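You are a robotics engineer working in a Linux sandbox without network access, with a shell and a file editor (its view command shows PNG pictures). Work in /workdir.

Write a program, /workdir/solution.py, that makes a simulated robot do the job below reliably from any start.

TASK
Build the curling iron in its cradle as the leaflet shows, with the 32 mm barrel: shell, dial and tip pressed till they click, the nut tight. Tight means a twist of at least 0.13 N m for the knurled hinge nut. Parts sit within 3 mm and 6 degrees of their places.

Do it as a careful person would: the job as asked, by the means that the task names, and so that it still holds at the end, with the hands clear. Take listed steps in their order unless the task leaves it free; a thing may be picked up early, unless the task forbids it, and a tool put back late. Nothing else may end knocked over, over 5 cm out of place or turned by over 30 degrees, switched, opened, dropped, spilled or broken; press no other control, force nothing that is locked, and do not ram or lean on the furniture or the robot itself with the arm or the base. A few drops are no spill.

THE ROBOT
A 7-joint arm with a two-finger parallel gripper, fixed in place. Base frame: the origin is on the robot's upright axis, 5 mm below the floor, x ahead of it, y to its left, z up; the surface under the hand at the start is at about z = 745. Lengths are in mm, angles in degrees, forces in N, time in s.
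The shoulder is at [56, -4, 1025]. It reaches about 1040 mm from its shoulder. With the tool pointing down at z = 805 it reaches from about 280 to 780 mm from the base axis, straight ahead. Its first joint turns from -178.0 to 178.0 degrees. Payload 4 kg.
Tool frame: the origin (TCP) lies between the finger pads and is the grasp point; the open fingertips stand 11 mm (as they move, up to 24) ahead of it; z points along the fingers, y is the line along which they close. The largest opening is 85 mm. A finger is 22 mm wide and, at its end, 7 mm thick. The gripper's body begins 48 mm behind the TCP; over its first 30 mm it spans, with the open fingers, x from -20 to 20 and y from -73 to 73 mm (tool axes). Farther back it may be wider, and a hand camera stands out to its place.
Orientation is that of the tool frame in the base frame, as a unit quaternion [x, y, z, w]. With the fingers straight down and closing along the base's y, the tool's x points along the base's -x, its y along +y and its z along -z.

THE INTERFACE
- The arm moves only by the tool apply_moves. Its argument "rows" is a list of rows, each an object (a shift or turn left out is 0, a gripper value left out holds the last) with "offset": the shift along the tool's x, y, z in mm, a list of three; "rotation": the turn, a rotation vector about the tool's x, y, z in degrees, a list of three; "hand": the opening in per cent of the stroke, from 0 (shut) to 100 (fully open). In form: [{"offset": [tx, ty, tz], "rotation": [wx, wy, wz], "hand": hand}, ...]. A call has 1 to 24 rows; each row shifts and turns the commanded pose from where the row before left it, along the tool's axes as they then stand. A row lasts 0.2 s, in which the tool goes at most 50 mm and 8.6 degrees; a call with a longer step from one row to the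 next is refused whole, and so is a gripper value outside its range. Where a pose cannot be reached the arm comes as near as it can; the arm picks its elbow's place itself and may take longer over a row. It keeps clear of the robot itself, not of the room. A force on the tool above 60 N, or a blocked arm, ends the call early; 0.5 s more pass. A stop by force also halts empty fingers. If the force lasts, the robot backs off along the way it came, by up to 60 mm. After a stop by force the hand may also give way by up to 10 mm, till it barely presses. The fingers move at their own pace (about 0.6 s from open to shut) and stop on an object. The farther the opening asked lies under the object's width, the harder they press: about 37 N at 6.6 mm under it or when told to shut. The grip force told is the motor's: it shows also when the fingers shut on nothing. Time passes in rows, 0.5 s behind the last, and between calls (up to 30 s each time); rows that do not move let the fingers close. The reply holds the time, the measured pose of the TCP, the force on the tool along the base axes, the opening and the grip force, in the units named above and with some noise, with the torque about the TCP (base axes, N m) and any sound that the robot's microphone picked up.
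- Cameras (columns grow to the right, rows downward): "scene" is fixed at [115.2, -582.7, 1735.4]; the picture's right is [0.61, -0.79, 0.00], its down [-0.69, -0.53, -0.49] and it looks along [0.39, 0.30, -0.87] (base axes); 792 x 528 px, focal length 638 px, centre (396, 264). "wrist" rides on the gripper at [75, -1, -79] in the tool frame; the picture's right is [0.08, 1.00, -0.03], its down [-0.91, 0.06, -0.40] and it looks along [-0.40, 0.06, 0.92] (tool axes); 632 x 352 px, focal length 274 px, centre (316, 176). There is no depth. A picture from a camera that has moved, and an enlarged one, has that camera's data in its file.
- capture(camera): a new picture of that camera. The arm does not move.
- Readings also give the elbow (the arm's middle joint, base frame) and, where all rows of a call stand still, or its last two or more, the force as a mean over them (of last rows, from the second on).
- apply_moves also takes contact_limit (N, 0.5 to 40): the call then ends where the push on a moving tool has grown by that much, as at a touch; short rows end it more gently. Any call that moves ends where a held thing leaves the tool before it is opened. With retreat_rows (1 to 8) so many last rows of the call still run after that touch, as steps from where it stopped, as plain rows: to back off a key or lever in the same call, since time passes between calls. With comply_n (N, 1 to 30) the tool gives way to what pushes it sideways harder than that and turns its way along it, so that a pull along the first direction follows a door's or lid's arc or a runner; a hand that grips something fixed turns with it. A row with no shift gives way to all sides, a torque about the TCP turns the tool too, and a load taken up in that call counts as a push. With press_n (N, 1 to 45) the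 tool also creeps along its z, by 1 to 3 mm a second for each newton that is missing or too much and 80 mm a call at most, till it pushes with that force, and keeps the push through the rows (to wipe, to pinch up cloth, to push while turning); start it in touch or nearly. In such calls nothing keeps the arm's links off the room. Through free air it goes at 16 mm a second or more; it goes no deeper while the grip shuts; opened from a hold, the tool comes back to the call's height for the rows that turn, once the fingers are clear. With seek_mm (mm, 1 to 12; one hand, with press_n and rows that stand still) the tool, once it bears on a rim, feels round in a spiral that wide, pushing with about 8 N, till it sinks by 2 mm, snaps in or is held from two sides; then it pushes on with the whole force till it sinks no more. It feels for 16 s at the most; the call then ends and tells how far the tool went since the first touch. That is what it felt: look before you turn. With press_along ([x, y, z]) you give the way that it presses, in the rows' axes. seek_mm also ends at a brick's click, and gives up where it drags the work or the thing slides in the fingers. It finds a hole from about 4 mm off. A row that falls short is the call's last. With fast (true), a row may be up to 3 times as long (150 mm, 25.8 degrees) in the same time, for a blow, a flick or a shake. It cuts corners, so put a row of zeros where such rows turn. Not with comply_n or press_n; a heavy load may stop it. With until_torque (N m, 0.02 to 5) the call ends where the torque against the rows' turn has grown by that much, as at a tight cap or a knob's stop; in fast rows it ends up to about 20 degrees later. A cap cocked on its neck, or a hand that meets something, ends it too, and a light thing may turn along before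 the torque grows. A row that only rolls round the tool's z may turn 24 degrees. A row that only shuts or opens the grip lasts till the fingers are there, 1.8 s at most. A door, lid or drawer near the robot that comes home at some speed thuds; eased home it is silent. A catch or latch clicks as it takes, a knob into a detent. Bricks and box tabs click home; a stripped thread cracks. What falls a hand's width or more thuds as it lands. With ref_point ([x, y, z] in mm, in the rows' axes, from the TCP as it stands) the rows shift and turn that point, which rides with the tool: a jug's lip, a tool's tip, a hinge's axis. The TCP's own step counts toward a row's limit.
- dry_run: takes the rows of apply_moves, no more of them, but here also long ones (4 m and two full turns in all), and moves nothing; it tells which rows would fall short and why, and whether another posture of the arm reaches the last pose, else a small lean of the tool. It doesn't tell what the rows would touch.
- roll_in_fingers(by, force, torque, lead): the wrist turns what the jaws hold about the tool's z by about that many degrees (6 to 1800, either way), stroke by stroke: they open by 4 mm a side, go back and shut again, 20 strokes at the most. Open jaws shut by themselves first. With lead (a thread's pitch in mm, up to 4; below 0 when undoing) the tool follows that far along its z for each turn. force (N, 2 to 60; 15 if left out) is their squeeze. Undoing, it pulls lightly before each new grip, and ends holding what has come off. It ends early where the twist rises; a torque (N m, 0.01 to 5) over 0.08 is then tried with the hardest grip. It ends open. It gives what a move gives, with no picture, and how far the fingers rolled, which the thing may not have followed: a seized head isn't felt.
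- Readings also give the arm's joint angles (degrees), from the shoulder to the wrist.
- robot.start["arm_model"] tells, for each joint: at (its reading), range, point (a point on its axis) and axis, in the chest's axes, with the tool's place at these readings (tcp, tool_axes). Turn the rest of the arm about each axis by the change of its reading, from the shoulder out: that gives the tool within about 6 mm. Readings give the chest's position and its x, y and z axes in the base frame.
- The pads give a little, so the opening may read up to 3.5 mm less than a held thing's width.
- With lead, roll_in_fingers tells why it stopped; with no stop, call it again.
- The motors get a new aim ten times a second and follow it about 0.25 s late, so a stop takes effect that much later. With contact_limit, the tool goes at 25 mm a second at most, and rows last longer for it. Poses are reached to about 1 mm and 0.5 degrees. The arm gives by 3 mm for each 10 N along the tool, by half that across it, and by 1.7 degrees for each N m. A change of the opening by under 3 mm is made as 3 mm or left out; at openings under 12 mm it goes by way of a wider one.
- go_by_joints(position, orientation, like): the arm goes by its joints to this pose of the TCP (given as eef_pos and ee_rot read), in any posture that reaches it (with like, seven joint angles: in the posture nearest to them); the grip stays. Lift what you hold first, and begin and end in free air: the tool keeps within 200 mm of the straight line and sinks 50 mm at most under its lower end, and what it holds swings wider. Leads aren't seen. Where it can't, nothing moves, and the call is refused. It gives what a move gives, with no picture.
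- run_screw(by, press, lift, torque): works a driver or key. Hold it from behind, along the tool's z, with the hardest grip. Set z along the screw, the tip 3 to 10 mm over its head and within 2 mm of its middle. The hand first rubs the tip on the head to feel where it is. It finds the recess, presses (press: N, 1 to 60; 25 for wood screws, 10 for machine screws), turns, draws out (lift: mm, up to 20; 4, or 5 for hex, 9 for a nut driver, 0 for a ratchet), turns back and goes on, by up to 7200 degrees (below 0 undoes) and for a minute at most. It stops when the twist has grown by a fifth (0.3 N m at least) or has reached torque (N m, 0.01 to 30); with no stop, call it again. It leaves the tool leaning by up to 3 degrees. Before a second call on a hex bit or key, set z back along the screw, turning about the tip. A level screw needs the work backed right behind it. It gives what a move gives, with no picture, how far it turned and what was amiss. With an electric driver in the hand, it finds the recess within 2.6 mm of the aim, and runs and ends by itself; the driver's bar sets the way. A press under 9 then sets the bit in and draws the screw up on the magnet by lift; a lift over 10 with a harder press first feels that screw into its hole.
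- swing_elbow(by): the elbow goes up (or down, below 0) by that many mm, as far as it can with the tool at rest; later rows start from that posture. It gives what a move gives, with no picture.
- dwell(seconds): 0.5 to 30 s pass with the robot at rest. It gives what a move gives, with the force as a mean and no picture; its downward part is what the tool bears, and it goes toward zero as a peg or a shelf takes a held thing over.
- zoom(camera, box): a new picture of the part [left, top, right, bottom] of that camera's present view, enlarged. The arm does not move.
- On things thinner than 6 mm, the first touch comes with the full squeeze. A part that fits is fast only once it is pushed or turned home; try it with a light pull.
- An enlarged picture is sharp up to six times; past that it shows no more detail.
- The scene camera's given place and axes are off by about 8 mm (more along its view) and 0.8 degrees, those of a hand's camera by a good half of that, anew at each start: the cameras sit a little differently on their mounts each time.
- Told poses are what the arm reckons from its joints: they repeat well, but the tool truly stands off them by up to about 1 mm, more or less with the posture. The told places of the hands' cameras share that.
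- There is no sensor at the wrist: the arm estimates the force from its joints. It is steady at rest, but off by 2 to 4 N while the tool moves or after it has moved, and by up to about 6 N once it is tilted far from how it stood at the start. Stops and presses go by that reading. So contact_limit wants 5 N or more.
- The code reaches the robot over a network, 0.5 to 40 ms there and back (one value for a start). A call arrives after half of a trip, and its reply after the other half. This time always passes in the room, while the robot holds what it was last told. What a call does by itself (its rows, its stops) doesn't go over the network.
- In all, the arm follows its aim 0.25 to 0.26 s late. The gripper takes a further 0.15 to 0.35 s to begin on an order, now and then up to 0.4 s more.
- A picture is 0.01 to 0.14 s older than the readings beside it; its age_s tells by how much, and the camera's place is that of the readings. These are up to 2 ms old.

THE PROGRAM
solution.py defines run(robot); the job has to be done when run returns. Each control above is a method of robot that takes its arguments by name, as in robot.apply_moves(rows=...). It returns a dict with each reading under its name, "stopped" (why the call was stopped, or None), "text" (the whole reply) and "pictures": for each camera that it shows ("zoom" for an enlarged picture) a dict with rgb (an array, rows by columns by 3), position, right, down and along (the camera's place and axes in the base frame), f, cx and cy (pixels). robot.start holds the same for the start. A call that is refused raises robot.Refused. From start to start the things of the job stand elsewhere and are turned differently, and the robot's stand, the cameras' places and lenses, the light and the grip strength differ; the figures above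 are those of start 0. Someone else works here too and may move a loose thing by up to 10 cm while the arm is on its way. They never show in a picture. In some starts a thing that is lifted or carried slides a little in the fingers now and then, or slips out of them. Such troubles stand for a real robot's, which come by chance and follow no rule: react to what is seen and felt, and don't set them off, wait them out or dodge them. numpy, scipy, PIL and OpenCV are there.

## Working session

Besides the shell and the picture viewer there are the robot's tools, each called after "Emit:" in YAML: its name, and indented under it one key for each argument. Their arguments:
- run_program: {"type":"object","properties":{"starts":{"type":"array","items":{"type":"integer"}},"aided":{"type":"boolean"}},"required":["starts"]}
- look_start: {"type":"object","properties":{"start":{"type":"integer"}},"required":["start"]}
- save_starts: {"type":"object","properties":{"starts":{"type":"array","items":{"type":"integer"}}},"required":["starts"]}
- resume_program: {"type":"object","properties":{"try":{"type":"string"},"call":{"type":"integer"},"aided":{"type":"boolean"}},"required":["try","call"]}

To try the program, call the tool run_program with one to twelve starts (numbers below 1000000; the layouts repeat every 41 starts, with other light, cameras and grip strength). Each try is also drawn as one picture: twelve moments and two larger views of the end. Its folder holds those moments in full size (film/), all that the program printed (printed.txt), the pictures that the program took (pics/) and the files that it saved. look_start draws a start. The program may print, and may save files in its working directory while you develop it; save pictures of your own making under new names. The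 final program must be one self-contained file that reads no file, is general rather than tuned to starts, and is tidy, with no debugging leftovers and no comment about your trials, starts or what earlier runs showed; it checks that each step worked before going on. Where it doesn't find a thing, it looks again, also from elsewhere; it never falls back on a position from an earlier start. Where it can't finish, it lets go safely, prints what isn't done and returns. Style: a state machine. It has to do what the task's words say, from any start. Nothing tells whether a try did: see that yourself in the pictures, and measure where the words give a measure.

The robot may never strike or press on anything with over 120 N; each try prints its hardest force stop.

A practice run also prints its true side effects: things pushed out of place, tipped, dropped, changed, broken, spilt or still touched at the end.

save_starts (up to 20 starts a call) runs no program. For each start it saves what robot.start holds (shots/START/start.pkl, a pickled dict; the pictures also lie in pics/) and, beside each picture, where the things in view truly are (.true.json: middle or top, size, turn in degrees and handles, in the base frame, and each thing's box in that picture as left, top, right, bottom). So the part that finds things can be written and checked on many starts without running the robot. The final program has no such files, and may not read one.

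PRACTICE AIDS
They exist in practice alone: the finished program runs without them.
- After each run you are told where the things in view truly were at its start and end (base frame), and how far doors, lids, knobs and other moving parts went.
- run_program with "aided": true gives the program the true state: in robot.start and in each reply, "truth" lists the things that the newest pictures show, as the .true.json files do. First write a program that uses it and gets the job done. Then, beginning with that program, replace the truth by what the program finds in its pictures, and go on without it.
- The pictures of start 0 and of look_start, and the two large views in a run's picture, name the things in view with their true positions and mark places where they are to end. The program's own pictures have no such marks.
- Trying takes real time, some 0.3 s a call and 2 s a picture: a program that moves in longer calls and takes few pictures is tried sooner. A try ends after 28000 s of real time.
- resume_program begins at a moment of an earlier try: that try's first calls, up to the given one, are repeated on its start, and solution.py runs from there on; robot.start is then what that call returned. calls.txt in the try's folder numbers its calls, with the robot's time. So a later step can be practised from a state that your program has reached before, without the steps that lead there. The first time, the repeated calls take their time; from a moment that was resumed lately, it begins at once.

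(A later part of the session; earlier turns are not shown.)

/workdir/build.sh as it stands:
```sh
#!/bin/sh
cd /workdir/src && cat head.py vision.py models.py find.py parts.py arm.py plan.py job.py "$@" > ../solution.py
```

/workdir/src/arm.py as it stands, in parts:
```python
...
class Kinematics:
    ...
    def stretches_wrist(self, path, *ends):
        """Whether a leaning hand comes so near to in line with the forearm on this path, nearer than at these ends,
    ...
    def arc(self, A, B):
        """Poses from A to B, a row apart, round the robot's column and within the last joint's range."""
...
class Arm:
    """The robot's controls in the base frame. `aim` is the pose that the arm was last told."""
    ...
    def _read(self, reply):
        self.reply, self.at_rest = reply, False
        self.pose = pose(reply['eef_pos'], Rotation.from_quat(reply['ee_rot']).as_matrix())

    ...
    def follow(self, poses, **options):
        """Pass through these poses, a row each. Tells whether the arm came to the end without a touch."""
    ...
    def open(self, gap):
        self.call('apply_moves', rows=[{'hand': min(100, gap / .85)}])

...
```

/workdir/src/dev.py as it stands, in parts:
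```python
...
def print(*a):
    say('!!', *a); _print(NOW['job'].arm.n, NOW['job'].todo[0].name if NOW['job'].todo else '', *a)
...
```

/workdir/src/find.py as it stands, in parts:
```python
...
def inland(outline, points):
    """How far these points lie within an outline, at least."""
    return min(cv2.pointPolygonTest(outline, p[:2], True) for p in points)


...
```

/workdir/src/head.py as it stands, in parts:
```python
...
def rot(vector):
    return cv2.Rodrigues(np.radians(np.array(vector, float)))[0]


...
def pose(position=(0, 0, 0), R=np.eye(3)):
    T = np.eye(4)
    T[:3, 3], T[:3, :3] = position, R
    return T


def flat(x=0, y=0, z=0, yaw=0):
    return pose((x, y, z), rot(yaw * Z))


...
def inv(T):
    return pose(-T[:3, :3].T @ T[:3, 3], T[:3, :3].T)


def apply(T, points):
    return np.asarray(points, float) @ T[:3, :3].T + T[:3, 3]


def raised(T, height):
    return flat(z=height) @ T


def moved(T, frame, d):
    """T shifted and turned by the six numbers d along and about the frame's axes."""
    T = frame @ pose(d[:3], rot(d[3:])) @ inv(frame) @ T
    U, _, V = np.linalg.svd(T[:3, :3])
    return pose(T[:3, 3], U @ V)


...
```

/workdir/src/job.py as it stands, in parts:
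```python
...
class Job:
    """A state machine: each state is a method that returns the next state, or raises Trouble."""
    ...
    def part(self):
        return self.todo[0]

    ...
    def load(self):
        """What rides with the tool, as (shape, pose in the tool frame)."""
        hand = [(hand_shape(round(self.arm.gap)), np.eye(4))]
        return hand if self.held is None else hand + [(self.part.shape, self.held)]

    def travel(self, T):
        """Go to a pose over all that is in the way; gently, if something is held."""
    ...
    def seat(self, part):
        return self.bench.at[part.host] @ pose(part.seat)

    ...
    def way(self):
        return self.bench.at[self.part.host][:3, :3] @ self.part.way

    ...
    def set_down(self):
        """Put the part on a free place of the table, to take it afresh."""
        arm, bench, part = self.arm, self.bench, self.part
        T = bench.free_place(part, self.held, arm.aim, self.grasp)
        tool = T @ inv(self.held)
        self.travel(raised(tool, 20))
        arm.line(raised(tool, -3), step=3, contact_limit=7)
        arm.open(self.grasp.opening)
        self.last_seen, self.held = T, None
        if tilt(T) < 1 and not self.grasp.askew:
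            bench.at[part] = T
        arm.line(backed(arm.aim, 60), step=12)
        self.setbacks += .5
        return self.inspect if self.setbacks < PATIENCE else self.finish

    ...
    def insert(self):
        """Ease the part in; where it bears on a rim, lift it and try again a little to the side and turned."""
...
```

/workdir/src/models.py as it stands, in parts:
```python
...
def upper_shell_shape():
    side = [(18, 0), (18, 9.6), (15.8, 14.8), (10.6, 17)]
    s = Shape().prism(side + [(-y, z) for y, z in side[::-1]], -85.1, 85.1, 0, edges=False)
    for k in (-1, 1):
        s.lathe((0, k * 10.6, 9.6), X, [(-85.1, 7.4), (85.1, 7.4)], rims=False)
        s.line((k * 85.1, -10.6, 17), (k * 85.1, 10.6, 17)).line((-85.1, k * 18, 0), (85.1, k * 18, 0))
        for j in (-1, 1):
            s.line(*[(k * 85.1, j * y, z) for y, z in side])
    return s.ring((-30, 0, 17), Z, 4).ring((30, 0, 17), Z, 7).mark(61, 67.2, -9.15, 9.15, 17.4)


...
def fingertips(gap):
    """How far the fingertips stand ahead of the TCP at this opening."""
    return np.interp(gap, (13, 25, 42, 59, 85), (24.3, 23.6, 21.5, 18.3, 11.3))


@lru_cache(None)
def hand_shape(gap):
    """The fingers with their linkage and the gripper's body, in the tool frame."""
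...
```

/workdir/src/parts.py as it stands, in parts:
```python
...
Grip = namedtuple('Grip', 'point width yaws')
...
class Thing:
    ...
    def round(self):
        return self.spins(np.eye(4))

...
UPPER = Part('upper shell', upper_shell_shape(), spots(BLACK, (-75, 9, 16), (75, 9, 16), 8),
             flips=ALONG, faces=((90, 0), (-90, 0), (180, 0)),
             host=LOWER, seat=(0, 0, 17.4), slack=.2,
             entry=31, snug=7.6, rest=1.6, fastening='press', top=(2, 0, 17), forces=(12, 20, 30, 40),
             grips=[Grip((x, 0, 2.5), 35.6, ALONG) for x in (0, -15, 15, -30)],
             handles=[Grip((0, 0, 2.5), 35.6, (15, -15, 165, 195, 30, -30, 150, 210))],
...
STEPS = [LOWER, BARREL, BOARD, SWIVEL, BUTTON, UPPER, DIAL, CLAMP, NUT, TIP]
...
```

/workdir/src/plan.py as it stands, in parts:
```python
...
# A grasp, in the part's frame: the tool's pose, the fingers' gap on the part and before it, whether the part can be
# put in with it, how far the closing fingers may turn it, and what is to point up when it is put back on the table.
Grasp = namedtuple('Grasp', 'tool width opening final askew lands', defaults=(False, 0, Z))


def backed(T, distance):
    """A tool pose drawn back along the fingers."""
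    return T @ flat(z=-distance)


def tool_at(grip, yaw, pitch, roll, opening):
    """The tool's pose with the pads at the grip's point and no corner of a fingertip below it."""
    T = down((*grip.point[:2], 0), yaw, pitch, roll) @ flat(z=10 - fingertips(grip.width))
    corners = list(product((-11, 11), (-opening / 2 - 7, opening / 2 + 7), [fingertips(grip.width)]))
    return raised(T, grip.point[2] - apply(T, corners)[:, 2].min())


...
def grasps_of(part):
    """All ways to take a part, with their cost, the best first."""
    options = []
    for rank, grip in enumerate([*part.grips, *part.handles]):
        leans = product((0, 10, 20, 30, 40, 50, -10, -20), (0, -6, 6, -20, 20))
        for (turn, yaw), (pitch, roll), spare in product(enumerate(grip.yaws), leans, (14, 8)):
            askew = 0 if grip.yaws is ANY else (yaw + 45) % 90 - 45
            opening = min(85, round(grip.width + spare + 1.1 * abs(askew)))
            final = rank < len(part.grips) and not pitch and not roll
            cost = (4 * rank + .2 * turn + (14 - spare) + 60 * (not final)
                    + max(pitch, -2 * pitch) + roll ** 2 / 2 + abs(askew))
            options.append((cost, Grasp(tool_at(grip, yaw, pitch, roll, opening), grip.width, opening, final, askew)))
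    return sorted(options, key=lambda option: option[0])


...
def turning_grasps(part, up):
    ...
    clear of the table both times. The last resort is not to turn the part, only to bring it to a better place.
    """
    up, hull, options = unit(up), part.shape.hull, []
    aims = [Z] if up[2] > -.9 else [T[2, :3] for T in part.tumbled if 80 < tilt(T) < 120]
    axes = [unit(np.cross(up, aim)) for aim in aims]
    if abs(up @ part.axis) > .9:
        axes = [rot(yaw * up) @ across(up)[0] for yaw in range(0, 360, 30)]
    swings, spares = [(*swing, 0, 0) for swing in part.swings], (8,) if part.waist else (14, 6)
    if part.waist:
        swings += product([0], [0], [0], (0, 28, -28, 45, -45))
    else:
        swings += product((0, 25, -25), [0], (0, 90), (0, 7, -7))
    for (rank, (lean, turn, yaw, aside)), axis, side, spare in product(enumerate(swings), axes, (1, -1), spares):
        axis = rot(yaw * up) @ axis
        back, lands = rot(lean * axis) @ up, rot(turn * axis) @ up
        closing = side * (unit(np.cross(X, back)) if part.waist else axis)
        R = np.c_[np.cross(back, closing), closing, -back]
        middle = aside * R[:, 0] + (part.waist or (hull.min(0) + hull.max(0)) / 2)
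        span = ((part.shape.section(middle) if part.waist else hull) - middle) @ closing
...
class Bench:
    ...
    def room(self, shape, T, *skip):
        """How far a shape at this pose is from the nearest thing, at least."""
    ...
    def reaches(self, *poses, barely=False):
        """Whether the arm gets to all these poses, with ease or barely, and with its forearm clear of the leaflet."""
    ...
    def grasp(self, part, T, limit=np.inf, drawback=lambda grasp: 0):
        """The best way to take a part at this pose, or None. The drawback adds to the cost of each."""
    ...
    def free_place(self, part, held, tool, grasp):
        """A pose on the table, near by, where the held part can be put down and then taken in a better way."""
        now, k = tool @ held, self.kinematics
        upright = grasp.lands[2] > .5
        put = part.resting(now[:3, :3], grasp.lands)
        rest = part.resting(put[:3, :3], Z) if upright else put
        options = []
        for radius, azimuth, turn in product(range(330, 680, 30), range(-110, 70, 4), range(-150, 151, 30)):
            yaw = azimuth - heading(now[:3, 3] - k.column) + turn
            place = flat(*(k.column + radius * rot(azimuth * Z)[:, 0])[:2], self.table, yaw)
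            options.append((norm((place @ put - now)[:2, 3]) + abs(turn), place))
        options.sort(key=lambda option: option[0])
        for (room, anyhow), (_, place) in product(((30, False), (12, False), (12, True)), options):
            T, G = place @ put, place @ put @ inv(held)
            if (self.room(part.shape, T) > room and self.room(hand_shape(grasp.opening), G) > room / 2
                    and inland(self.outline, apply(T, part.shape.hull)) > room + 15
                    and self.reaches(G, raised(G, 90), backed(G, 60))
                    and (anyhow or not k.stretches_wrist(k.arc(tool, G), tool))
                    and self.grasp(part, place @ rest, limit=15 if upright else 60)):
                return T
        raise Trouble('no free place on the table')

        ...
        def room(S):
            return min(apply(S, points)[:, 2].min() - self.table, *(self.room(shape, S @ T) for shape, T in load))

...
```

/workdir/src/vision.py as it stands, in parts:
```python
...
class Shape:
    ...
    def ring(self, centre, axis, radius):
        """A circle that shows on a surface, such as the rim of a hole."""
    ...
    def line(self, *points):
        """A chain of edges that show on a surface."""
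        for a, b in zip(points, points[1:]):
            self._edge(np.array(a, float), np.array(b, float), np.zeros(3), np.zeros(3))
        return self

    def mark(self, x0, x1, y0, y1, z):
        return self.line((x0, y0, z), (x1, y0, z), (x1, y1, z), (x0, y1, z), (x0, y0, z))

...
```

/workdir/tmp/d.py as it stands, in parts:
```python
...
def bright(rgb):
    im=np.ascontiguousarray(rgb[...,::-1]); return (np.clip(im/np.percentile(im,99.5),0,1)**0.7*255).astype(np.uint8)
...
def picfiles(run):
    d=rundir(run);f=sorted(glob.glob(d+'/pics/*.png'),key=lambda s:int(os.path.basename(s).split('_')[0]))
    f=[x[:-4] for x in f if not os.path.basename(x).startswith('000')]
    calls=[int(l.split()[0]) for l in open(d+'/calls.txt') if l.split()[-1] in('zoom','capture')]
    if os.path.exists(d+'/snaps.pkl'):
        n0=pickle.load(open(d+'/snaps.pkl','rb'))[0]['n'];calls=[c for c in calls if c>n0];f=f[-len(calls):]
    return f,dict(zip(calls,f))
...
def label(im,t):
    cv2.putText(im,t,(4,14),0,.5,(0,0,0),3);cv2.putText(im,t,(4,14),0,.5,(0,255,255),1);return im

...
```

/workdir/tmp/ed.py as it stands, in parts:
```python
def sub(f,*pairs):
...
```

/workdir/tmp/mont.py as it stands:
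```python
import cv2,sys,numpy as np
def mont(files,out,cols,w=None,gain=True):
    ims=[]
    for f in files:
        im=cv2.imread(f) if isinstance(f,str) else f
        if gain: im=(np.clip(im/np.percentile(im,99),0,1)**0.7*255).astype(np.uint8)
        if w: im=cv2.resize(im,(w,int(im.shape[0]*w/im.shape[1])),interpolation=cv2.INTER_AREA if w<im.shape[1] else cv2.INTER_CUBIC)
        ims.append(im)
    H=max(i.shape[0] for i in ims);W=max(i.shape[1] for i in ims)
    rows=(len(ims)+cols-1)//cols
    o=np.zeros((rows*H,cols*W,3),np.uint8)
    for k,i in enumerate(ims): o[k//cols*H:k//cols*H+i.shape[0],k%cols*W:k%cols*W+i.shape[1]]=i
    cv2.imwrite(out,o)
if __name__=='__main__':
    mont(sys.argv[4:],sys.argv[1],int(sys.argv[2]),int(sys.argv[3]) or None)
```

```bash
cd /workdir && cat > tmp/q79.py <<'E'
exec(open('/workdir/tmp/d.py').read())
run=sys.argv[1];f,byc=picfiles(run)
cs=[int(c) for c in sys.argv[2].split(',')] if ',' in sys.argv[2] else [c for c in byc if int(sys.argv[2])<=c<=int(sys.argv[3])]
W=int(os.environ.get('W',420))
ims=[label(bright(cv2.imread(byc[c]+'.png')[...,::-1]),'%d'%c) for c in cs[:16]]
mont([cv2.resize(i,(W,int(W*i.shape[0]/i.shape[1]))) for i in ims],'/workdir/tmp/a.png',1700//W,gain=False)
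E
python3 tmp/q79.py 094_422 478,481,487,494,495,499,511,512,513,520,523,526,530,531,549,550
```

```text
(no output)
```

View /workdir/tmp/a.png

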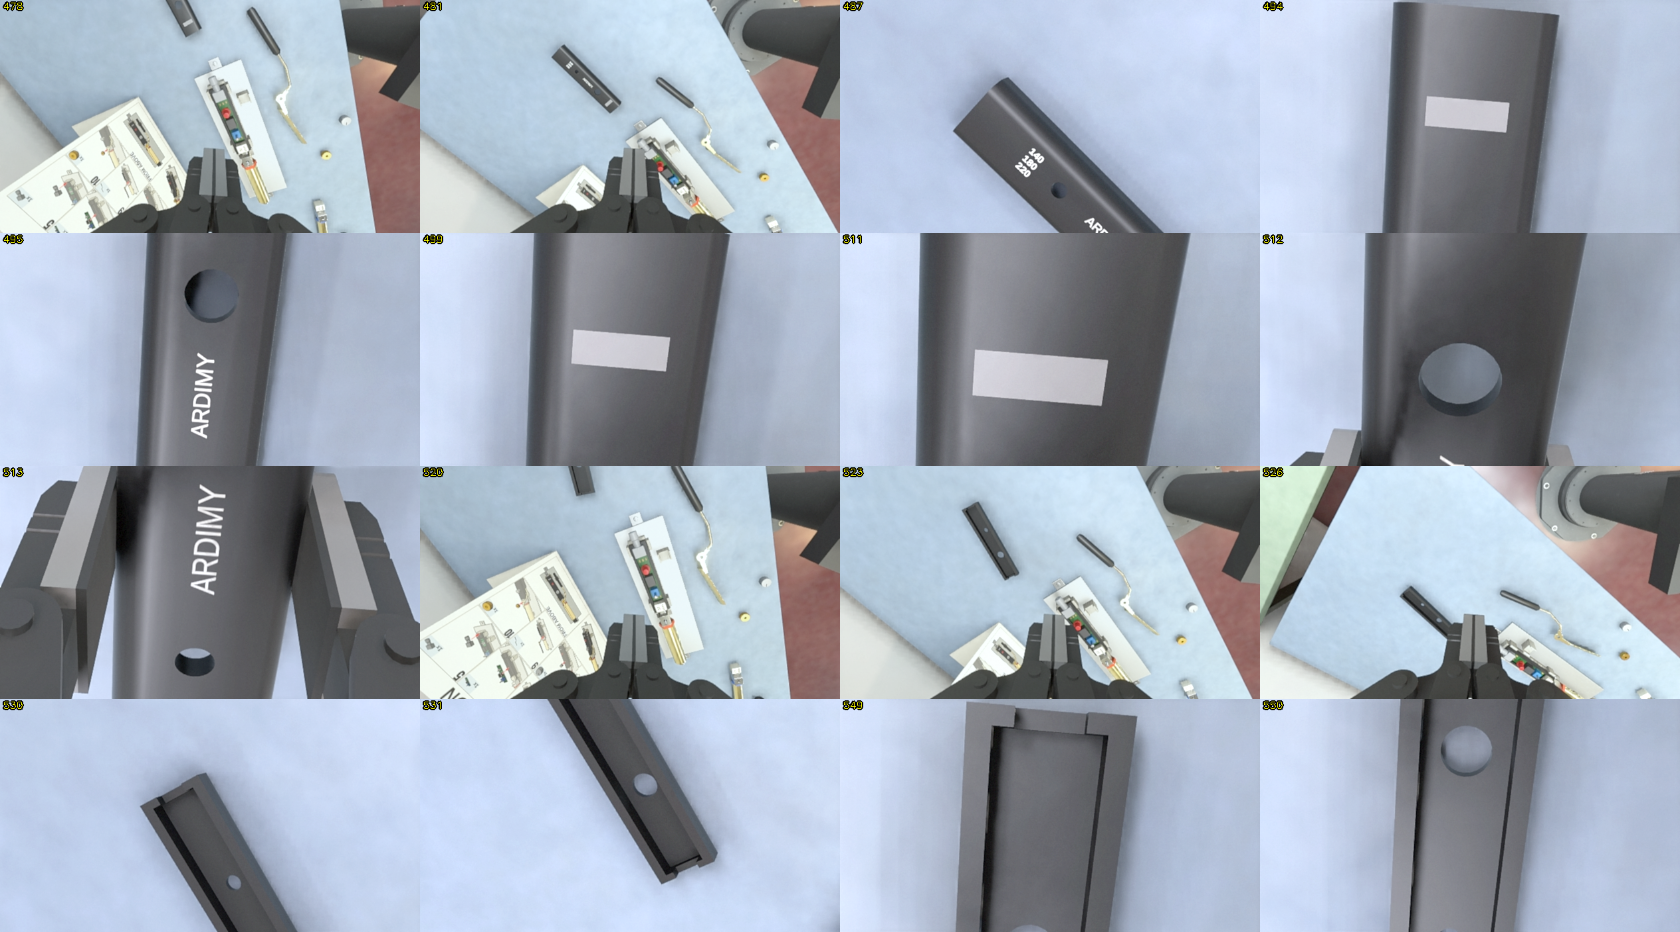

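```bash
cd /workdir && cat tmp/ed.py tmp/res.py tmp/x24.py tmp/x25.py tmp/lg.sh
```

```text
def sub(f,*pairs):
    p='/workdir/src/%s.py'%f if '/' not in f else f
    s=open(p).read()
    for a,b in zip(pairs[::2],pairs[1::2]):
        if isinstance(a,tuple):
            i=s.index(a[0]);j=s.index(a[1],i+1) if a[1] else len(s);s=s[:i]+b+s[j:]
        else:
            assert s.count(a)==1,(s.count(a),a);s=s.replace(a,b)
    open(p,'w').write(s)
# res.py RUN STATE PARTNAME [k] [extra files]: build a solution that resumes there
import sys,pickle,glob,os,base64,zlib
a=sys.argv[1].split('_');d=glob.glob('/workdir/runs/%03d_'%int(a[0])+('start'+a[1] if len(a)>1 else '*'))[0]
S=[s for s in pickle.load(open(d+'/snaps.pkl','rb')) if s['state']==sys.argv[2] and sys.argv[3] in (s['todo']+['end'])[0]]
rest=sys.argv[4:];k=int(rest.pop(0)) if rest and rest[0].lstrip('-').isdigit() else 0
S=S[k]
open('/workdir/tmp/_res.py','w').write("\nimport base64,zlib\nRESUME = pickle.loads(zlib.decompress(base64.b64decode(%r)))\n"%base64.b64encode(zlib.compress(pickle.dumps(S))))
os.system('/workdir/build.sh dev.py ../tmp/_res.py '+' '.join('../'+r for r in rest));print(os.path.basename(d),S['n'])

# practice only: let parts fall on their way, to exercise the recovery
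DROP = {p for p in STEPS if np.random.default_rng().random() < (.75 if p in (DIAL, CLAMP, NUT, TIP) else .35)}
_carry = Job.carry
def carry(self):
    global PATIENCE; PATIENCE = 5
    arm, part = self.arm, self.part
    if part not in DROP: return _carry(self)
    DROP.discard(part)
    goal = raised(pose(-part.entry * self.way) @ self.goal_for(self.held), 18)
    path = self.bench.route(arm.aim, goal, self.load())[0]
    path = [arm.aim] + [S for A, B in zip([arm.aim, *path], path) for S in straight(A, B, 22, 8)]
    k = min(len(path) - 1, int(np.random.default_rng().choice([4, 6, 7, 8, 9, 10, 16])))
    rows = [{'offset': d[:3].tolist(), 'rotation': d[3:].tolist()} for d in (change(A, B) for A, B in zip(path, path[1:k + 1]))]
    rows[max(0, k - 3)]['hand'] = (self.grasp.width + 10) / .85
    arm.call('apply_moves', rows=rows); arm.aim = arm.pose
    arm.line(backed(arm.aim, 40)); arm.shut()
    raise Trouble('let fall')
carry.__name__ = 'carry'; Job.carry = carry

_ap = Job.approach
def approach(self):
    return _ap(self) if self.part.name == RESUME['todo'][0] else None
Job.approach = approach
#!/bin/sh
# lg.sh RUN_START 'from regex' N
d=$(echo $1 | sed 's/_/_start/'); awk "/$2/{f=1} f" /workdir/runs/$d/log.txt | head -${3:-30} | sed 's/stopped in row/r/; s/apply //; s/  */ /g' | cut -c1-150
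```

```bash
cd /workdir && cat > tmp/e45.py <<'E'
import sys; sys.path.insert(0,'/workdir/tmp')
from ed import sub
sub('models', """    return s.ring((-30, 0, 17), Z, 4)""", """    s.mark(-81.15, 81.15, -12.4, 12.4, 0)
    return s.ring((-30, 0, 17), Z, 4)""")
sub('plan',
"""# put in with it, how far the closing fingers may turn it, and what is to point up when it is put back on the table.
Grasp = namedtuple('Grasp', 'tool width opening final askew lands', defaults=(False, 0, Z))
""",
"""# put in with it, how far the closing fingers may turn it, what is to point up when it is put back on the table, and
# the end on which it is stood first, if it is turned end over end.
Grasp = namedtuple('Grasp', 'tool width opening final askew lands foot', defaults=(False, 0, Z, 0))
""",
'''@lru_cache(None)
def turning_grasps(part, up):''',
'''def overturning_grasps():
    """Ways to take the upper shell that lies on its back: by one end, with the hand leaning out over it."""
    (length, width, height), options = np.ptp(UPPER.shape.hull, axis=0), []
    opening = round(width + 10)
    for end, lean in product((1, -1), (50, 43)):
        grip = Grip((end * (length / 2 - 15), 0, 2), width, ())
        tool = pose(height * Z, rot(180 * X)) @ tool_at(grip, 90 + 90 * end, lean, 0, opening)
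        options.append((50 - lean, Grasp(tool, width, opening, lands=rot(4 * end * Y) @ Z, foot=-end * length / 2)))
    return options


def landing(held, grasp):
    """The tool's poses that put a held part down, in the frame in which it is let go.

    One that is turned end over end is stood on its foot, a little past upright, and pivots in the pads as it is laid.
    """
    if not grasp.foot:
        return [inv(held)]
    pads = pose(apply(inv(held), (fingertips(grasp.width) - 8) * Z))
    lift = np.r_[0, 0, 0, np.sign(grasp.foot) * Y]
    return [moved(moved(inv(held), pads, 110 * t * lift), flat(grasp.foot), 71 * (1 - t) * lift)
            for t in np.linspace(0, 1, 24)]


@lru_cache(None)
def turning_grasps(part, up):''',
"""    if part.waist:
        swings += product([0], [0], [0], (0, 28, -28, 45, -45))
""",
"""    if part is UPPER and up[2] < -.9:       # it would not stay on its side
        swings, options = [], overturning_grasps()
    if part.waist:
        swings += product([0], [0], [0], (0, 28, -28, 45, -45))
""",
"""        options = []
        for radius, azimuth, turn in product(range(330""",
"""        options, way = [], landing(held, grasp)
        for radius, azimuth, turn in product(range(330""",
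"""            T, G = place @ put, place @ put @ inv(held)
            if (self.room(part.shape, T) > room and self.room(hand_shape(grasp.opening), G) > room / 2
                    and inland(self.outline, apply(T, part.shape.hull)) > room + 15
                    and self.reaches(G, raised(G, 90), backed(G, 60))
                    and (anyhow or not k.stretches_wrist(k.arc(tool, G), tool))
""",
"""            T, first, last = place @ put, place @ put @ way[0], place @ put @ way[-1]
            if (self.room(part.shape, T) > room and inland(self.outline, apply(T, part.shape.hull)) > room + 15
                    and all(self.room(hand_shape(grasp.opening), G) > room / 2 for G in (first, last))
                    and self.reaches(first, raised(first, 90), last, backed(last, 60))
                    and (anyhow or not k.stretches_wrist(k.arc(tool, first), tool))
""")
sub('job',
"""        tool = T @ inv(self.held)
        self.travel(raised(tool, 20))
        arm.line(raised(tool, -3), step=3, contact_limit=7)
""",
"""        first, *onward = T @ landing(self.held, self.grasp)
        self.travel(raised(first, 20))
        arm.line(raised(first, -3), step=3, contact_limit=7)
        arm.follow(onward, contact_limit=25)
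""")
E
python3 tmp/e45.py
cat > tmp/x26.py <<'E'

# practice only: begin afresh in the middle of a try, with the earlier parts taken as built; stop after that part
_stock, _ap = Job.take_stock, Job.approach
def take_stock(self):
    global PLAINEST_FIRST
    k = STEPS.index(FROM); self.todo = STEPS[k:]
    for p in STEPS[:k]: self.bench.at[p] = self.seat(p)
    PLAINEST_FIRST = [p for p in PLAINEST_FIRST if p not in STEPS[:k]]
    return _stock(self)
def approach(self):
    return _ap(self) if self.part is FROM else None
Job.take_stock, Job.approach = take_stock, approach
_unwind = Job.unwind
E
echo "FROM = UPPER" > tmp/_from.py; ./build.sh dev.py ../tmp/_from.py ../tmp/x26.py; python3 -c "import solution"
```

```text
(no output)
```

Emit:
resume_program:
  try: "094_start422"
  call: 516
  aided: true

```text
start 422: the program crashed; ended at 597 s after 0 calls; force stops 0; side effects: none; picture: runs/095_start422/film.png
truly, at the start (base frame, mm): lower handle shell middle [442.0, -508.0, 764.0], turned -139.0 degrees; medium barrel middle [627.0, -130.0, 756.0], turned 38.0 degrees; control board middle [129.0, -568.0, 757.0], turned 177.0 degrees; cord swivel middle [62.0, -692.0, 748.0], turned 76.0 degrees; power button middle [2.0, -529.0, 749.0], turned 6.0 degrees; iron clamp middle [205.0, -394.0, 753.0], turned -124.0 degrees; upper handle shell middle [159.0, -810.0, 748.0], turned 24.0 degrees; heat dial middle [238.0, -217.0, 746.0], turned -149.0 degrees; knurled hinge nut middle [335.0, -209.0, 746.0], turned -5.0 degrees; cool tip middle [587.0, 1.0, 755.0], turned 138.0 degrees
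truly, at the end (base frame, mm): 
Traceback (most recent call last):
  File "solution.py", line 2148, in run
    NOW['start'] = dict(robot.start, truth=None, pictures={'wrist': dict(robot.start['pictures']['wrist'], rgb=None)})
                                                                         ~~~~~~~~~~~~~~~~~~~~~~~^^^^^^^^^
KeyError: 'wrist'
```

Emit:
save_starts:
  starts: [422,414]

```text
shots/422: start.pkl, pics/000_scene.true.json, pics/000_wrist.true.json
shots/414: start.pkl, pics/000_scene.true.json, pics/000_wrist.true.json
```

```bash
cd /workdir && cat > tmp/mid.py <<'E'
# mid.py START PART: a dev build that begins afresh in the middle of a try of the final build
import sys,pickle,os,base64,zlib
s=pickle.load(open(f'/workdir/shots/{sys.argv[1]}/start.pkl','rb'))
s=dict(s,truth=None,pictures={'wrist':dict(s['pictures']['wrist'],rgb=None)})
open('/workdir/tmp/_from.py','w').write("""
import base64,zlib
FROM = %s
_run = run
def run(robot):
    s = pickle.loads(zlib.decompress(base64.b64decode(%r)))
    s['pictures']['wrist']['rgb'] = np.zeros((352, 632, 3), np.uint8)
    now, robot.start, init = robot.start, s, Arm.__init__
    def begin(self, robot):
        init(self, robot); self._read(now); self.aim = self.pose
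    Arm.__init__ = begin
    _run(robot)
"""%(sys.argv[2],base64.b64encode(zlib.compress(pickle.dumps(s)))))
os.system('/workdir/build.sh dev.py ../tmp/_from.py ../tmp/x26.py')
E
python3 tmp/mid.py 422 UPPER && python3 -c "import solution"
```

```text
(no output)
```

Emit:
resume_program:
  try: "094_start422"
  call: 516
  aided: true

```text
start 422: the program ran to its end; ended at 1072 s after 387 calls; force stops 0; side effects: none; picture: runs/097_start422/film.png
truly, at the start (base frame, mm): lower handle shell middle [442.0, -508.0, 764.0], turned -139.0 degrees; medium barrel middle [627.0, -130.0, 756.0], turned 38.0 degrees; control board middle [129.0, -568.0, 757.0], turned 177.0 degrees; cord swivel middle [62.0, -692.0, 748.0], turned 76.0 degrees; power button middle [2.0, -529.0, 749.0], turned 6.0 degrees; iron clamp middle [205.0, -394.0, 753.0], turned -124.0 degrees; upper handle shell middle [159.0, -810.0, 748.0], turned 24.0 degrees; heat dial middle [238.0, -217.0, 746.0], turned -149.0 degrees; knurled hinge nut middle [335.0, -209.0, 746.0], turned -5.0 degrees; cool tip middle [587.0, 1.0, 755.0], turned 138.0 degrees
truly, at the end (base frame, mm): lower handle shell middle [325.0, -457.0, 781.0], turned -139.0 degrees; medium barrel middle [433.0, -363.0, 774.0], turned -139.0 degrees; control board middle [315.0, -466.0, 782.0], turned -138.0 degrees; cord swivel middle [250.0, -522.0, 773.0], turned -139.0 degrees; power button middle [293.0, -486.0, 786.0], turned 47.0 degrees; iron clamp middle [205.0, -394.0, 753.0], turned -124.0 degrees; upper handle shell middle [314.0, -466.0, 782.0], turned -139.0 degrees; heat dial middle [238.0, -217.0, 746.0], turned -149.0 degrees; knurled hinge nut middle [335.0, -209.0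, 746.0], turned -5.0 degrees; cool tip middle [587.0, 1.0, 755.0], turned 138.0 degrees; leaflet middle [554.0, -610.0, 872.0], turned -138.0 degrees
123 upper shell set_down: stopped in row 4: the held thing left the tool; the commanded pose is now the measured one
319 upper shell carry: the upper shell slid in the fingers
387 dial Not done: dial, clamp, nut, tip.
cpu 68
```

```bash
cd /workdir && tmp/lg.sh 097_422 'TAKE_STOCK' 95; cat tmp/v.py
```

```text
81 t706 cpu9 TAKE_STOCK upper shell 
 #1 locate 38 mm barrel 1 0.96 [ 0.37 0.9 -0.22 0. -0. -1.91]
 #2 locate 25 mm barrel 1 0.93 [ 0.38 -0.84 -0.17 0. -0. 1.74]
 #3 locate clamp 2 0.92 [-0.76 -1.02 -0.13 0. 0. 0.35]
 #4 locate upper shell 2 0.93 [ -0.49 -2.1 17.04 180. 0.36 0. ]
 #5 locate nut 1 0.99 [-0.02 0.38 0.01 -0. -0. 0. ]
 #6 locate tip 1 1.00 [ 0.15 -0.45 -0.03 -0. 0. 1.51]
 #7 locate dial 1 0.99 [ 0.14 0.06 -0.02 0. -0. -0. ]
108 t751 cpu21 APPROACH upper shell 
 #8 sight upper shell 2 0.90 [ 0.08 -1.72 -0.16 -0. -0. -0. ]
 #9 sight upper shell 2 0.95 [-0.15 -0.13 -0.17 -0. -0. -0.01]
118 t764 cpu22 TAKE upper shell polar [627. -57. 764. -92. -50. 2.] final False opening 46 width 36.0
 121 F [2.65, -0.48, 1.42] gap 36.0 
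122 t769 cpu22 SET_DOWN upper shell 
 123 F [1.7, -0.7, -0.7] gap 0.0 r 4: the held thing left the tool; the commanded pose is now the measured one 
!! set_down: r 4: the held thing left the tool; the commanded pose is now the measured one
123 t770 cpu23 RECOVER upper shell 
124 t772 cpu23 APPROACH upper shell 
124 t772 cpu23 LOOK_FOR_PART upper shell 
 #10 locate upper shell 2 0.86 [ -0.37 -1.76 17.01 180. 0.21 0. ]
 #11 locate upper shell 2 0.74 [ -6.4 1.87 17.07 -180. -0.27 0. ]
 #12 locate upper shell 2 0.70 [ -0.69 -1.85 17.06 180. 0.15 -0. ]
 #13 locate upper shell 2 0.57 [-3.97 -0.98 -0.83 90. 0.22 -0.22]
 #14 locate upper shell 2 0.84 [ 2.09 -0.97 -2.78 89.98 1.94 -1.94]
 #15 locate upper shell 2 0.51 [ 4.65 -0.99 -0.85 90. 0.31 -0.31]
 #16 locate upper shell 2 0.84 [ -2.86 0.94 -1.05 -90. -0.33 -0.33]
 #17 locate upper shell 2 0.57 [ 3.86 0.99 -0.92 -90. -0.31 -0.31]
 #18 locate upper shell 2 0.69 [ 1.37 0.93 6.81 -90. -0.02 -0.02]
 #19 locate upper shell 2 0.85 [-1.09 0.84 -0.01 0. -0. -0.38]
 #20 locate upper shell 2 0.72 [ 6.43 0.77 -0.08 0. 0. -0.19]
 #21 locate upper shell 2 0.61 [ 6.76 0.1 -0.06 0. -0. -0.64]
 #22 locate upper shell 1 0.29 [-1.59 3.61 -0. -0. -0. -0.12]
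 #23 locate upper shell 2 0.86 [ 8.16 0. 17.44 -0. 179.43 -0. ]
 #24 locate upper shell 2 0.81 [ 4.47 0.02 16.63 -180. 0. -0.29]
 #25 locate upper shell 2 0.81 [ 10.17 -0.01 17.16 -0. 179.4 -0. ]
 #26 locate upper shell 2 0.86 [ 2.36 -0. 0.77 0. 0.28 -0. ]
 #27 locate upper shell 2 0.85 [ 6.93 -0. 0.66 0. -0.09 0. ]
 #28 locate upper shell 2 0.72 [ -1.79 0. 17.18 -180. 0. -0.96]
 #29 locate upper shell 1 0.71 [ 6.31 16.09 -1. 89.99 -1.72 -1.72]
 #30 locate upper shell 1 0.68 [ -7.12 -18.07 -1. -90. -0.49 0.49]
 #31 locate upper shell 2 0.33 [ 1.72 4.49 17. 0.02 180. 0. ]
 #32 locate upper shell 2 0.97 [ 2.01 -0.92 16.96 180. 0.16 -0. ]
233 t886 cpu59 APPROACH upper shell 
 #33 sight upper shell 2 0.96 [-0.43 -0.75 -0.11 -0. -0. -0.03]
 #34 sight upper shell 2 0.90 [-0.37 0.03 -0.09 -0. 0. -0.01]
244 t904 cpu60 TAKE upper shell polar [620. -56. 764. -91. -50. 1.] final False opening 46 width 36.0
 250 F [2.83, 0.24, 0.67] gap 36.0 
251 t912 cpu60 SET_DOWN upper shell 
259 t940 cpu60 INSPECT upper shell 
 #35 sight_cradle cradle 1 0.99 [-0.14 0.08 0.03 0. -0. 0.02]
 #36 sight_built board 2 0.83 [-0.63 0.05 0.31 1.08 -0. 1.08]
 #37 sight_built board 2 0.83 [-0.63 0.05 0.31 1.1 -0.01 1.08]
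 #38 sight_cradle cradle 1 0.99 [-0.77 -0.73 0.11 0. -0. -0.05]
 #39 sight_built swivel 2 0.91 [-0.26 0.26 -0.29 -0.45 0.48 0.53]
 #40 sight_built swivel 2 0.92 [-0.26 0.25 -0.3 -0.47 0.45 0.54]
274 t954 cpu61 APPROACH upper shell 
274 t954 cpu61 LOOK_FOR_PART upper shell 
 #41 locate upper shell 2 0.99 [ 0.12 0.17 -0.13 -0. -0. 0.49]
289 t970 cpu63 APPROACH upper shell 
 #42 sight upper shell 3 0.99 [ 0.5 -1.28 0.03 -0. -0. -0.01]
 #43 sight upper shell 3 0.99 [-0.38 -0.1 0.29 -0. -0. 0.04]
301 t986 cpu65 TAKE upper shell polar [660. -82. 764. -93. -0. 0.] final True opening 50 width 35.6
 308 F [-0.06, -0.54, -1.68] gap 36.0 
 #44 sight_held upper shell 3 0.89 [-0.73 -0.03 -0. 0. -0. 0.19]
 #45 sight_held upper shell 3 0.95 [-0.06 0.3 -1.41 -0. 0.8 0.18]
313 t995 cpu65 CARRY upper shell 
 #46 sight_held upper shell 3 0.43 [ 0.97 -0.23 0. -0. -0. 0.14]
 #47 sight_held upper shell 3 0.84 [-0.01 -0.26 7.42 0.01 -0.04 -0.5 ]
!! carry: the upper shell slid in the fingers
319 t1002 cpu65 RECOVER upper shell 
319 t1002 cpu65 SET_DOWN upper shell 
324 t1011 cpu65 INSPECT upper shell 
 #48 sight_cradle cradle 1 0.99 [ 0.64 0.74 -0.03 0. -0. 0.05]
 #49 sight_built board 2 0.85 [-0.53 -0.02 0.32 0.79 -0.07 1.02]
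 #50 sight_built board 2 0.85 [-0.53 -0.02 0.29 0.68 -0.06 1.02]
 #51 sight_cradle cradle 1 1.00 [-0.46 -0.66 0.06 0. -0. -0.04]
 #52 sight_built swivel 2 0.92 [-0.27 0.32 -0.19 -0.26 0.43 0.45]
 #53 sight_built swivel 2 0.92 [-0.27 0.32 -0.18 -0.27 0.42 0.46]
339 t1024 cpu66 APPROACH upper shell 
 #54 sight upper shell 3 0.99 [ 0.79 2.19 -0.09 -0. -0. 0.06]
 #55 sight upper shell 3 0.97 [-0.42 -0.18 0.03 -0. -0. 0.03]
350 t1034 cpu68 TAKE upper shell polar [632. -62. 764. -77. -0. 0.] final True opening 50 width 35.6
 353 F [1.17, -1.11, -1.09] gap 36.0 
 #56 sight_held upper shell 3 0.86 [-1.23 0.42 -0. -0. 0. 0.04]
 #57 sight_held upper shell 3 0.94 [-0.82 0.22 -1.17 0. 0.35 -0.02]
358 t1041 cpu68 CARRY upper shell 
 #58 sight_held upper shell 3 0.80 [-0.02 -0.13 -0. -0. 0. 0.1 ]
 #59 sight_held upper shell 3 0.95 [ 0.37 -0.19 -1.19 -0. 0.31 -0.09]
 #60 sight_cradle cradle 1 0.99 [ 0.42 0.19 0.39 -0. -0. 0. ]
364 t1044 cpu68 INSERT upper shell 
 370 6 err [-0.09 0.18 2.47] rot [-0.1 -0. 0.2] F [0.1, -0.6, -0.7] gap 36.0 
 371 6 err [-0.15 0.1 1.97] rot [-0. -0.4 0.2] F [-1.0, -1.2, -0.2] gap 36.0 r 4 
371 t1055 cpu68 PRESS upper shell 
 372 12 err [-0.02 0.25 2.07] rot [-0. -0.3 0.2] F [0.9, 0.6, 0.6] gap 36.0 r 7 
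 373 20 err [-0.22 0.03 0.57] rot [-0. -0.3 0.2] F [0.0, 1.2, -0.8] gap 36.0 r 9 heard: snap
# v.py run pattern... [run pattern...]: overlays of logged fits
exec(open('/workdir/tmp/d.py').read())
ims=[]
for a in sys.argv[1:]:
    if re.fullmatch(r'\d\d\d_\d+',a): run=a;L=load_log(run);continue
    if re.fullmatch(r'[\d,]+',a): a='^('+a.replace(',','|')+'):'
    for i,e in enumerate(L):
        key='%d:%s:%s'%(i,e['name'],e['tag'])
        if re.search(a,key):
            for m in e['shots']:
                s=load_shot(run,m);s.hiders+=[(BY[n].shape,K) for n,K in e['hiders']]
                ims.append(label(overlay(s,[(SH[e['name']],e['T'])]),run+' '+key+' %.2f'%e['share']))
print(len(ims));mont(ims[:12],'/workdir/tmp/a.png',3 if len(ims)>4 else 2,gain=False,w=int(os.environ.get('W',0)) or None)
```

```bash
cd /workdir && python3 tmp/v.py 097_422 8,9,10
```

```text
6
```

View /workdir/tmp/a.png

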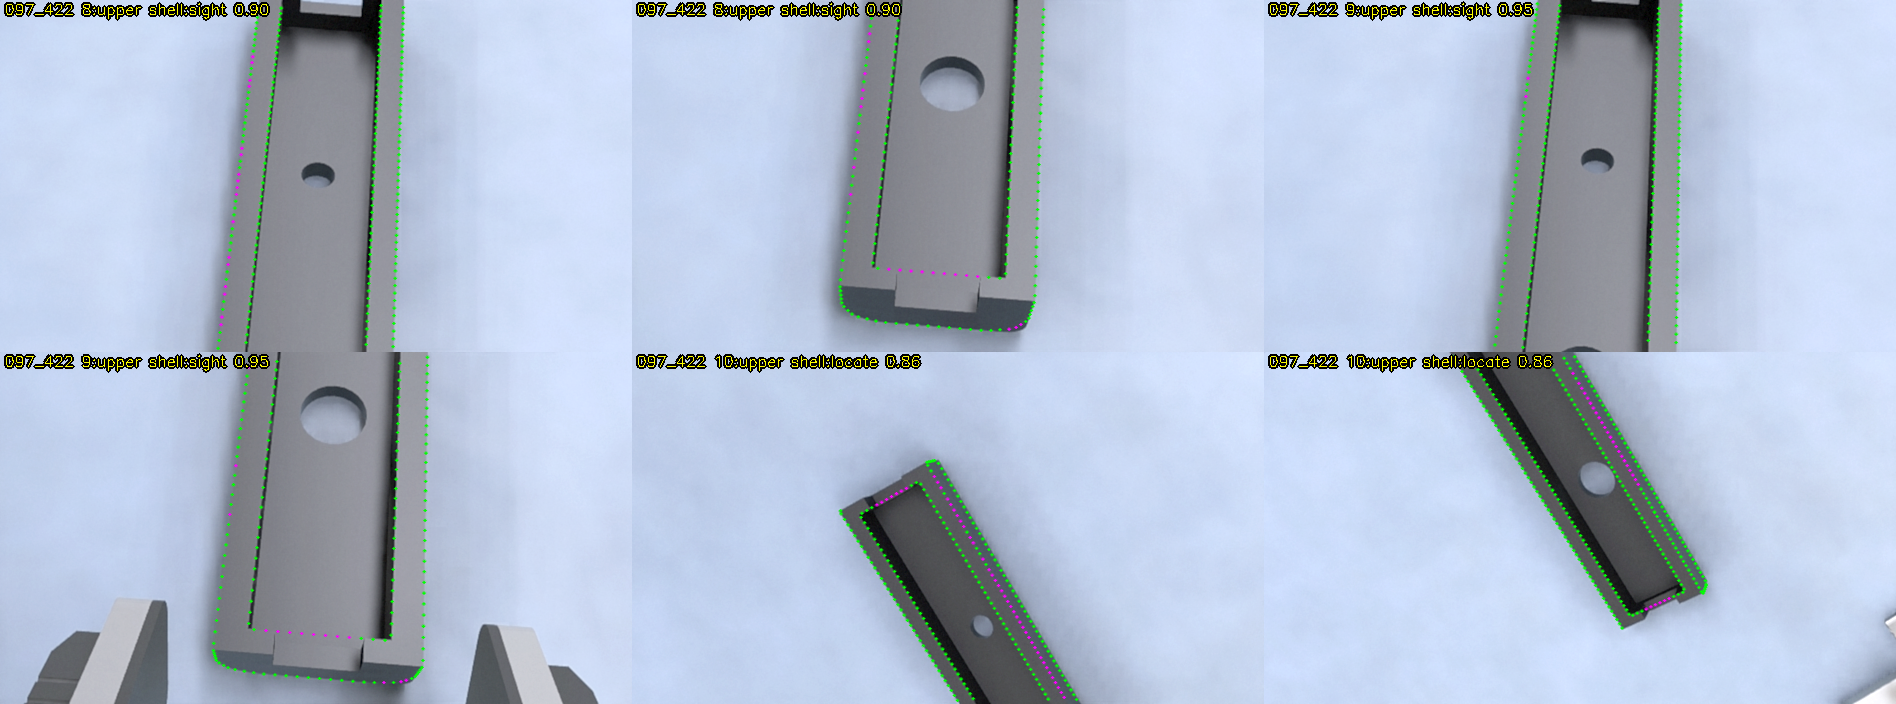

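```bash
cd /workdir && cat > tmp/e46.py <<'E'
import sys; sys.path.insert(0,'/workdir/tmp')
from ed import sub
sub('models', """    s.mark(-81.15, 81.15, -12.4, 12.4, 0)
""", "",
"""        for j in (-1, 1):
            s.line(*[(k * 85.1""", """        s.line(*[(x * 81.15, k * y, 0) for x, y in ((-1, 7.9), (-1, 12.4), (1, 12.4), (1, 7.9))])
        for j in (-1, 1):
            s.line(*[(k * 85.1""")
E
python3 tmp/e46.py; python3 - <<'E'
import itertools
L=[l.split() for l in open('/workdir/runs/094_start414/calls.txt')]
s=''
for n,t,_,c in L[560:1400]:
    if int(n)%20==0: s+=' [%s:%d]'%(n,float(t))
    s+=c[0]
print(s)
E
```

```text
dzzzaaaadzzzadzzzca [580:723]aaaaaaaaaaaadczzadzz [600:751]aaadzaaadzadzaaaaaad [620:771]zadaadcadcadcadzzadz [640:791]zadzzzzadzzzzzzzzzza [660:809]aaadcadcadcadcadcadc [680:830]adcadcadcadcaadcadca [700:851]dzadzaadzaadzzadzadz [720:876]zadzaadzaadzzaadzaad [740:902]zadzadzzzadcadcadcza [760:930]dzaadzaaadzadzaaaaaa [780:954]aaasaaaaaadcadcadcaa [800:982]dzadzzzadzzzadzzadzz [820:998]zzzzzzzaaaasdcaadcad [840:1022]cadcaadcaadcadcadcad [860:1042]cadcaadcadczadzzzaad [880:1061]zaadzadzaadzaadzaadz [900:1093]aadzaadzadzzzzaadzad [920:1113]zadcadcadczadzadczad [940:1140]zadczadzaadzaaaadcad [960:1161]cadcaadzzzadzadzzzzz [980:1181]adzadzzadzadzzaadzza [1000:1202]adzaaaadcaadcadcadca [1020:1227]sdcaadcadcadcasdcaad [1040:1246]cadcadcaadzadzzzzaad [1060:1266]zaadzaadzzadzaadzzad [1080:1291]zadzzadzzadzadcadcad [1100:1320]czadzadczadzadczadza [1120:1339]adzadzaaaaaasaaaaaas [1140:1374]dcadcaadcaadzaaaadza [1160:1396]aaasdzadzaaaaaaaadza [1180:1425]adzczaaaaaaaaaaaaadc [1200:1446]zadzzaadzzzadzzzaaaa [1220:1466]adzzzaaasdzzzczaaaaa [1240:1486]adzzzaaaaaaadczzzaad [1260:1503]zzzaadzaaadcasdcasdc [1280:1523]sdzsdzasdzsdzaasdzsd [1300:1543]zasdzsdzsdzsdzasdzas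 [1320:1564]dzaaaasdcaadcaadcadc [1340:1590]adcadcadcaadcadcaadc [1360:1609]adcadcadzzadzzadzzad [1380:1636]zzzadzadcadcadczadza [1400:1658]d
```

```bash
cd /workdir && python3 - <<'E'
exec(open('/workdir/tmp/d.py').read())
f,byc=picfiles('094_414')
print([c for c in byc if 620<c<645 or 765<c<805 or 1120<c<1185 or 1278<c<1325 or 1395<c<1460])
E
python3 tmp/q79.py 094_414 621,629,635,772,775,794,802,1123,1126,1145,1153,1159,1166,1178,1182,1202
```

```text
[626, 629, 632, 635, 636, 639, 640, 643, 644, 770, 773, 791, 794, 797, 801, 804, 1122, 1125, 1141, 1144, 1148, 1152, 1158, 1165, 1168, 1178, 1182, 1183, 1184, 1279, 1282, 1285, 1289, 1292, 1297, 1300, 1304, 1307, 1310, 1313, 1317, 1321, 1398, 1401, 1402, 1405, 1408, 1409, 1413, 1418, 1421, 1438, 1441, 1444, 1447, 1452, 1455]Traceback (most recent call last):
  File "/workdir/tmp/q79.py", line 5, in <module>
    ims=[label(bright(cv2.imread(byc[c]+'.png')[...,::-1]),'%d'%c) for c in cs[:16]]
                                 ~~~^^^
KeyError: 621
```

```bash
cd /workdir && python3 tmp/q79.py 094_414 629,635,770,773,794,801,1122,1125,1144,1152,1158,1168,1282,1289,1418,1444
```

```text
(no output)
```

View /workdir/tmp/a.png

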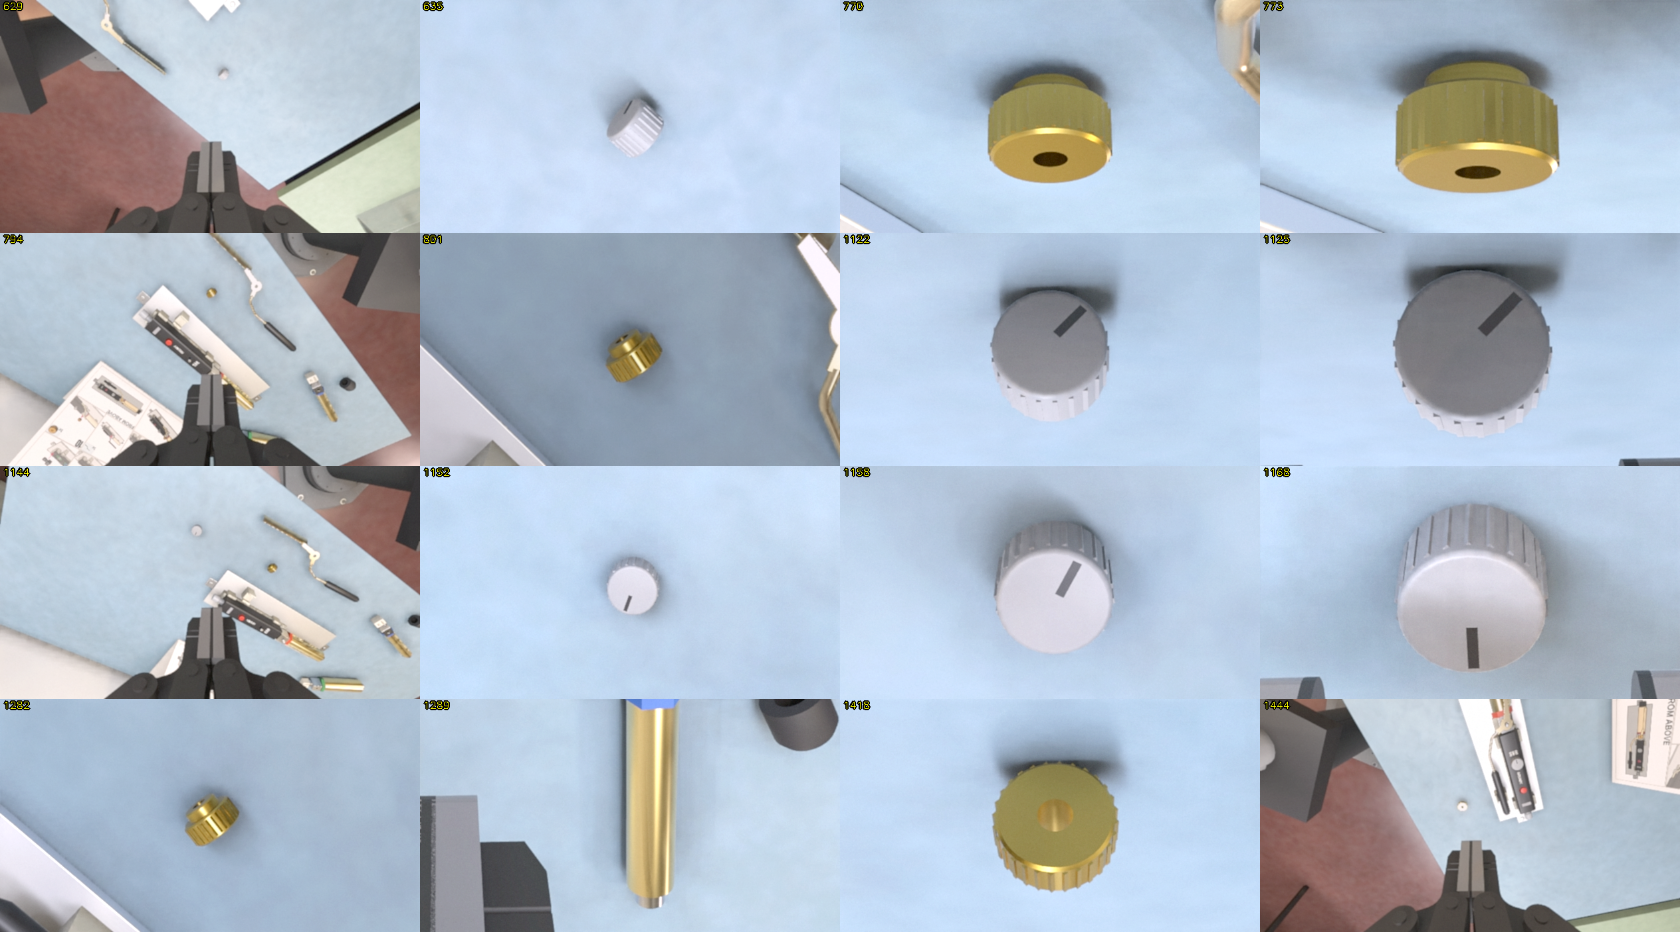

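```bash
cd /workdir && sed -n 618,627p runs/094_start414/calls.txt | tr '\n' ';'; python3 tmp/mid.py 414 DIAL && python3 -c "import solution"
```

```text
618 770.2 s apply_moves;619 771.4 s dwell;620 771.4 s zoom;621 773.4 s apply_moves;622 774.6 s dwell;623 775.3 s apply_moves;624 777.8 s apply_moves;625 778.9 s dwell;626 778.9 s capture;627 780.5 s apply_moves;
```

Emit:
resume_program:
  try: "094_start414"
  call: 622
  aided: true

```text
start 414: the program ran to its end; ended at 1049 s after 193 calls; force stops 0; side effects: none; picture: runs/098_start414/film.png
truly, at the start (base frame, mm): lower handle shell middle [323.0, -603.0, 763.0], turned -107.0 degrees; medium barrel middle [516.0, -159.0, 755.0], turned 48.0 degrees; control board middle [190.0, -719.0, 756.0], turned 68.0 degrees; cord swivel middle [125.0, -641.0, 747.0], turned -130.0 degrees; power button middle [499.0, 23.0, 748.0], turned 180.0 degrees; iron clamp middle [164.0, -348.0, 752.0], turned 55.0 degrees; upper handle shell middle [226.0, -796.0, 747.0], turned -117.0 degrees; heat dial middle [86.0, -689.0, 746.0], turned -33.0 degrees; knurled hinge nut middle [237.0, -361.0, 746.0], turned 161.0 degrees; cool tip middle [362.0, -68.0, 754.0], turned 176.0 degrees
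truly, at the end (base frame, mm): lower handle shell middle [294.0, -487.0, 780.0], turned -130.0 degrees; medium barrel middle [388.0, -378.0, 773.0], turned -130.0 degrees; cord swivel middle [230.0, -563.0, 772.0], turned -130.0 degrees; power button middle [267.0, -520.0, 785.0], turned -131.0 degrees; iron clamp middle [164.0, -348.0, 752.0], turned 55.0 degrees; upper handle shell middle [285.0, -498.0, 781.0], turned -130.0 degrees; heat dial middle [305.0, -474.0, 797.0], turned -130.0 degrees; knurled hinge nut middle [237.0, -361.0, 746.0], turned 161.0 degrees; cool tip middle [362.0, -68.0, 754.0], turned 176.0 degrees; leaflet middle [578.0, -607.0, 871.0], turned -132.0 degrees; thin barrel middle [420.0, -111.0, 753.0], turned 40.0 degrees; thick barrel middle [600.0, -247.0, 758.0], turned 73.0 degrees
193 clamp Not done: clamp, nut, tip.
cpu 29
```

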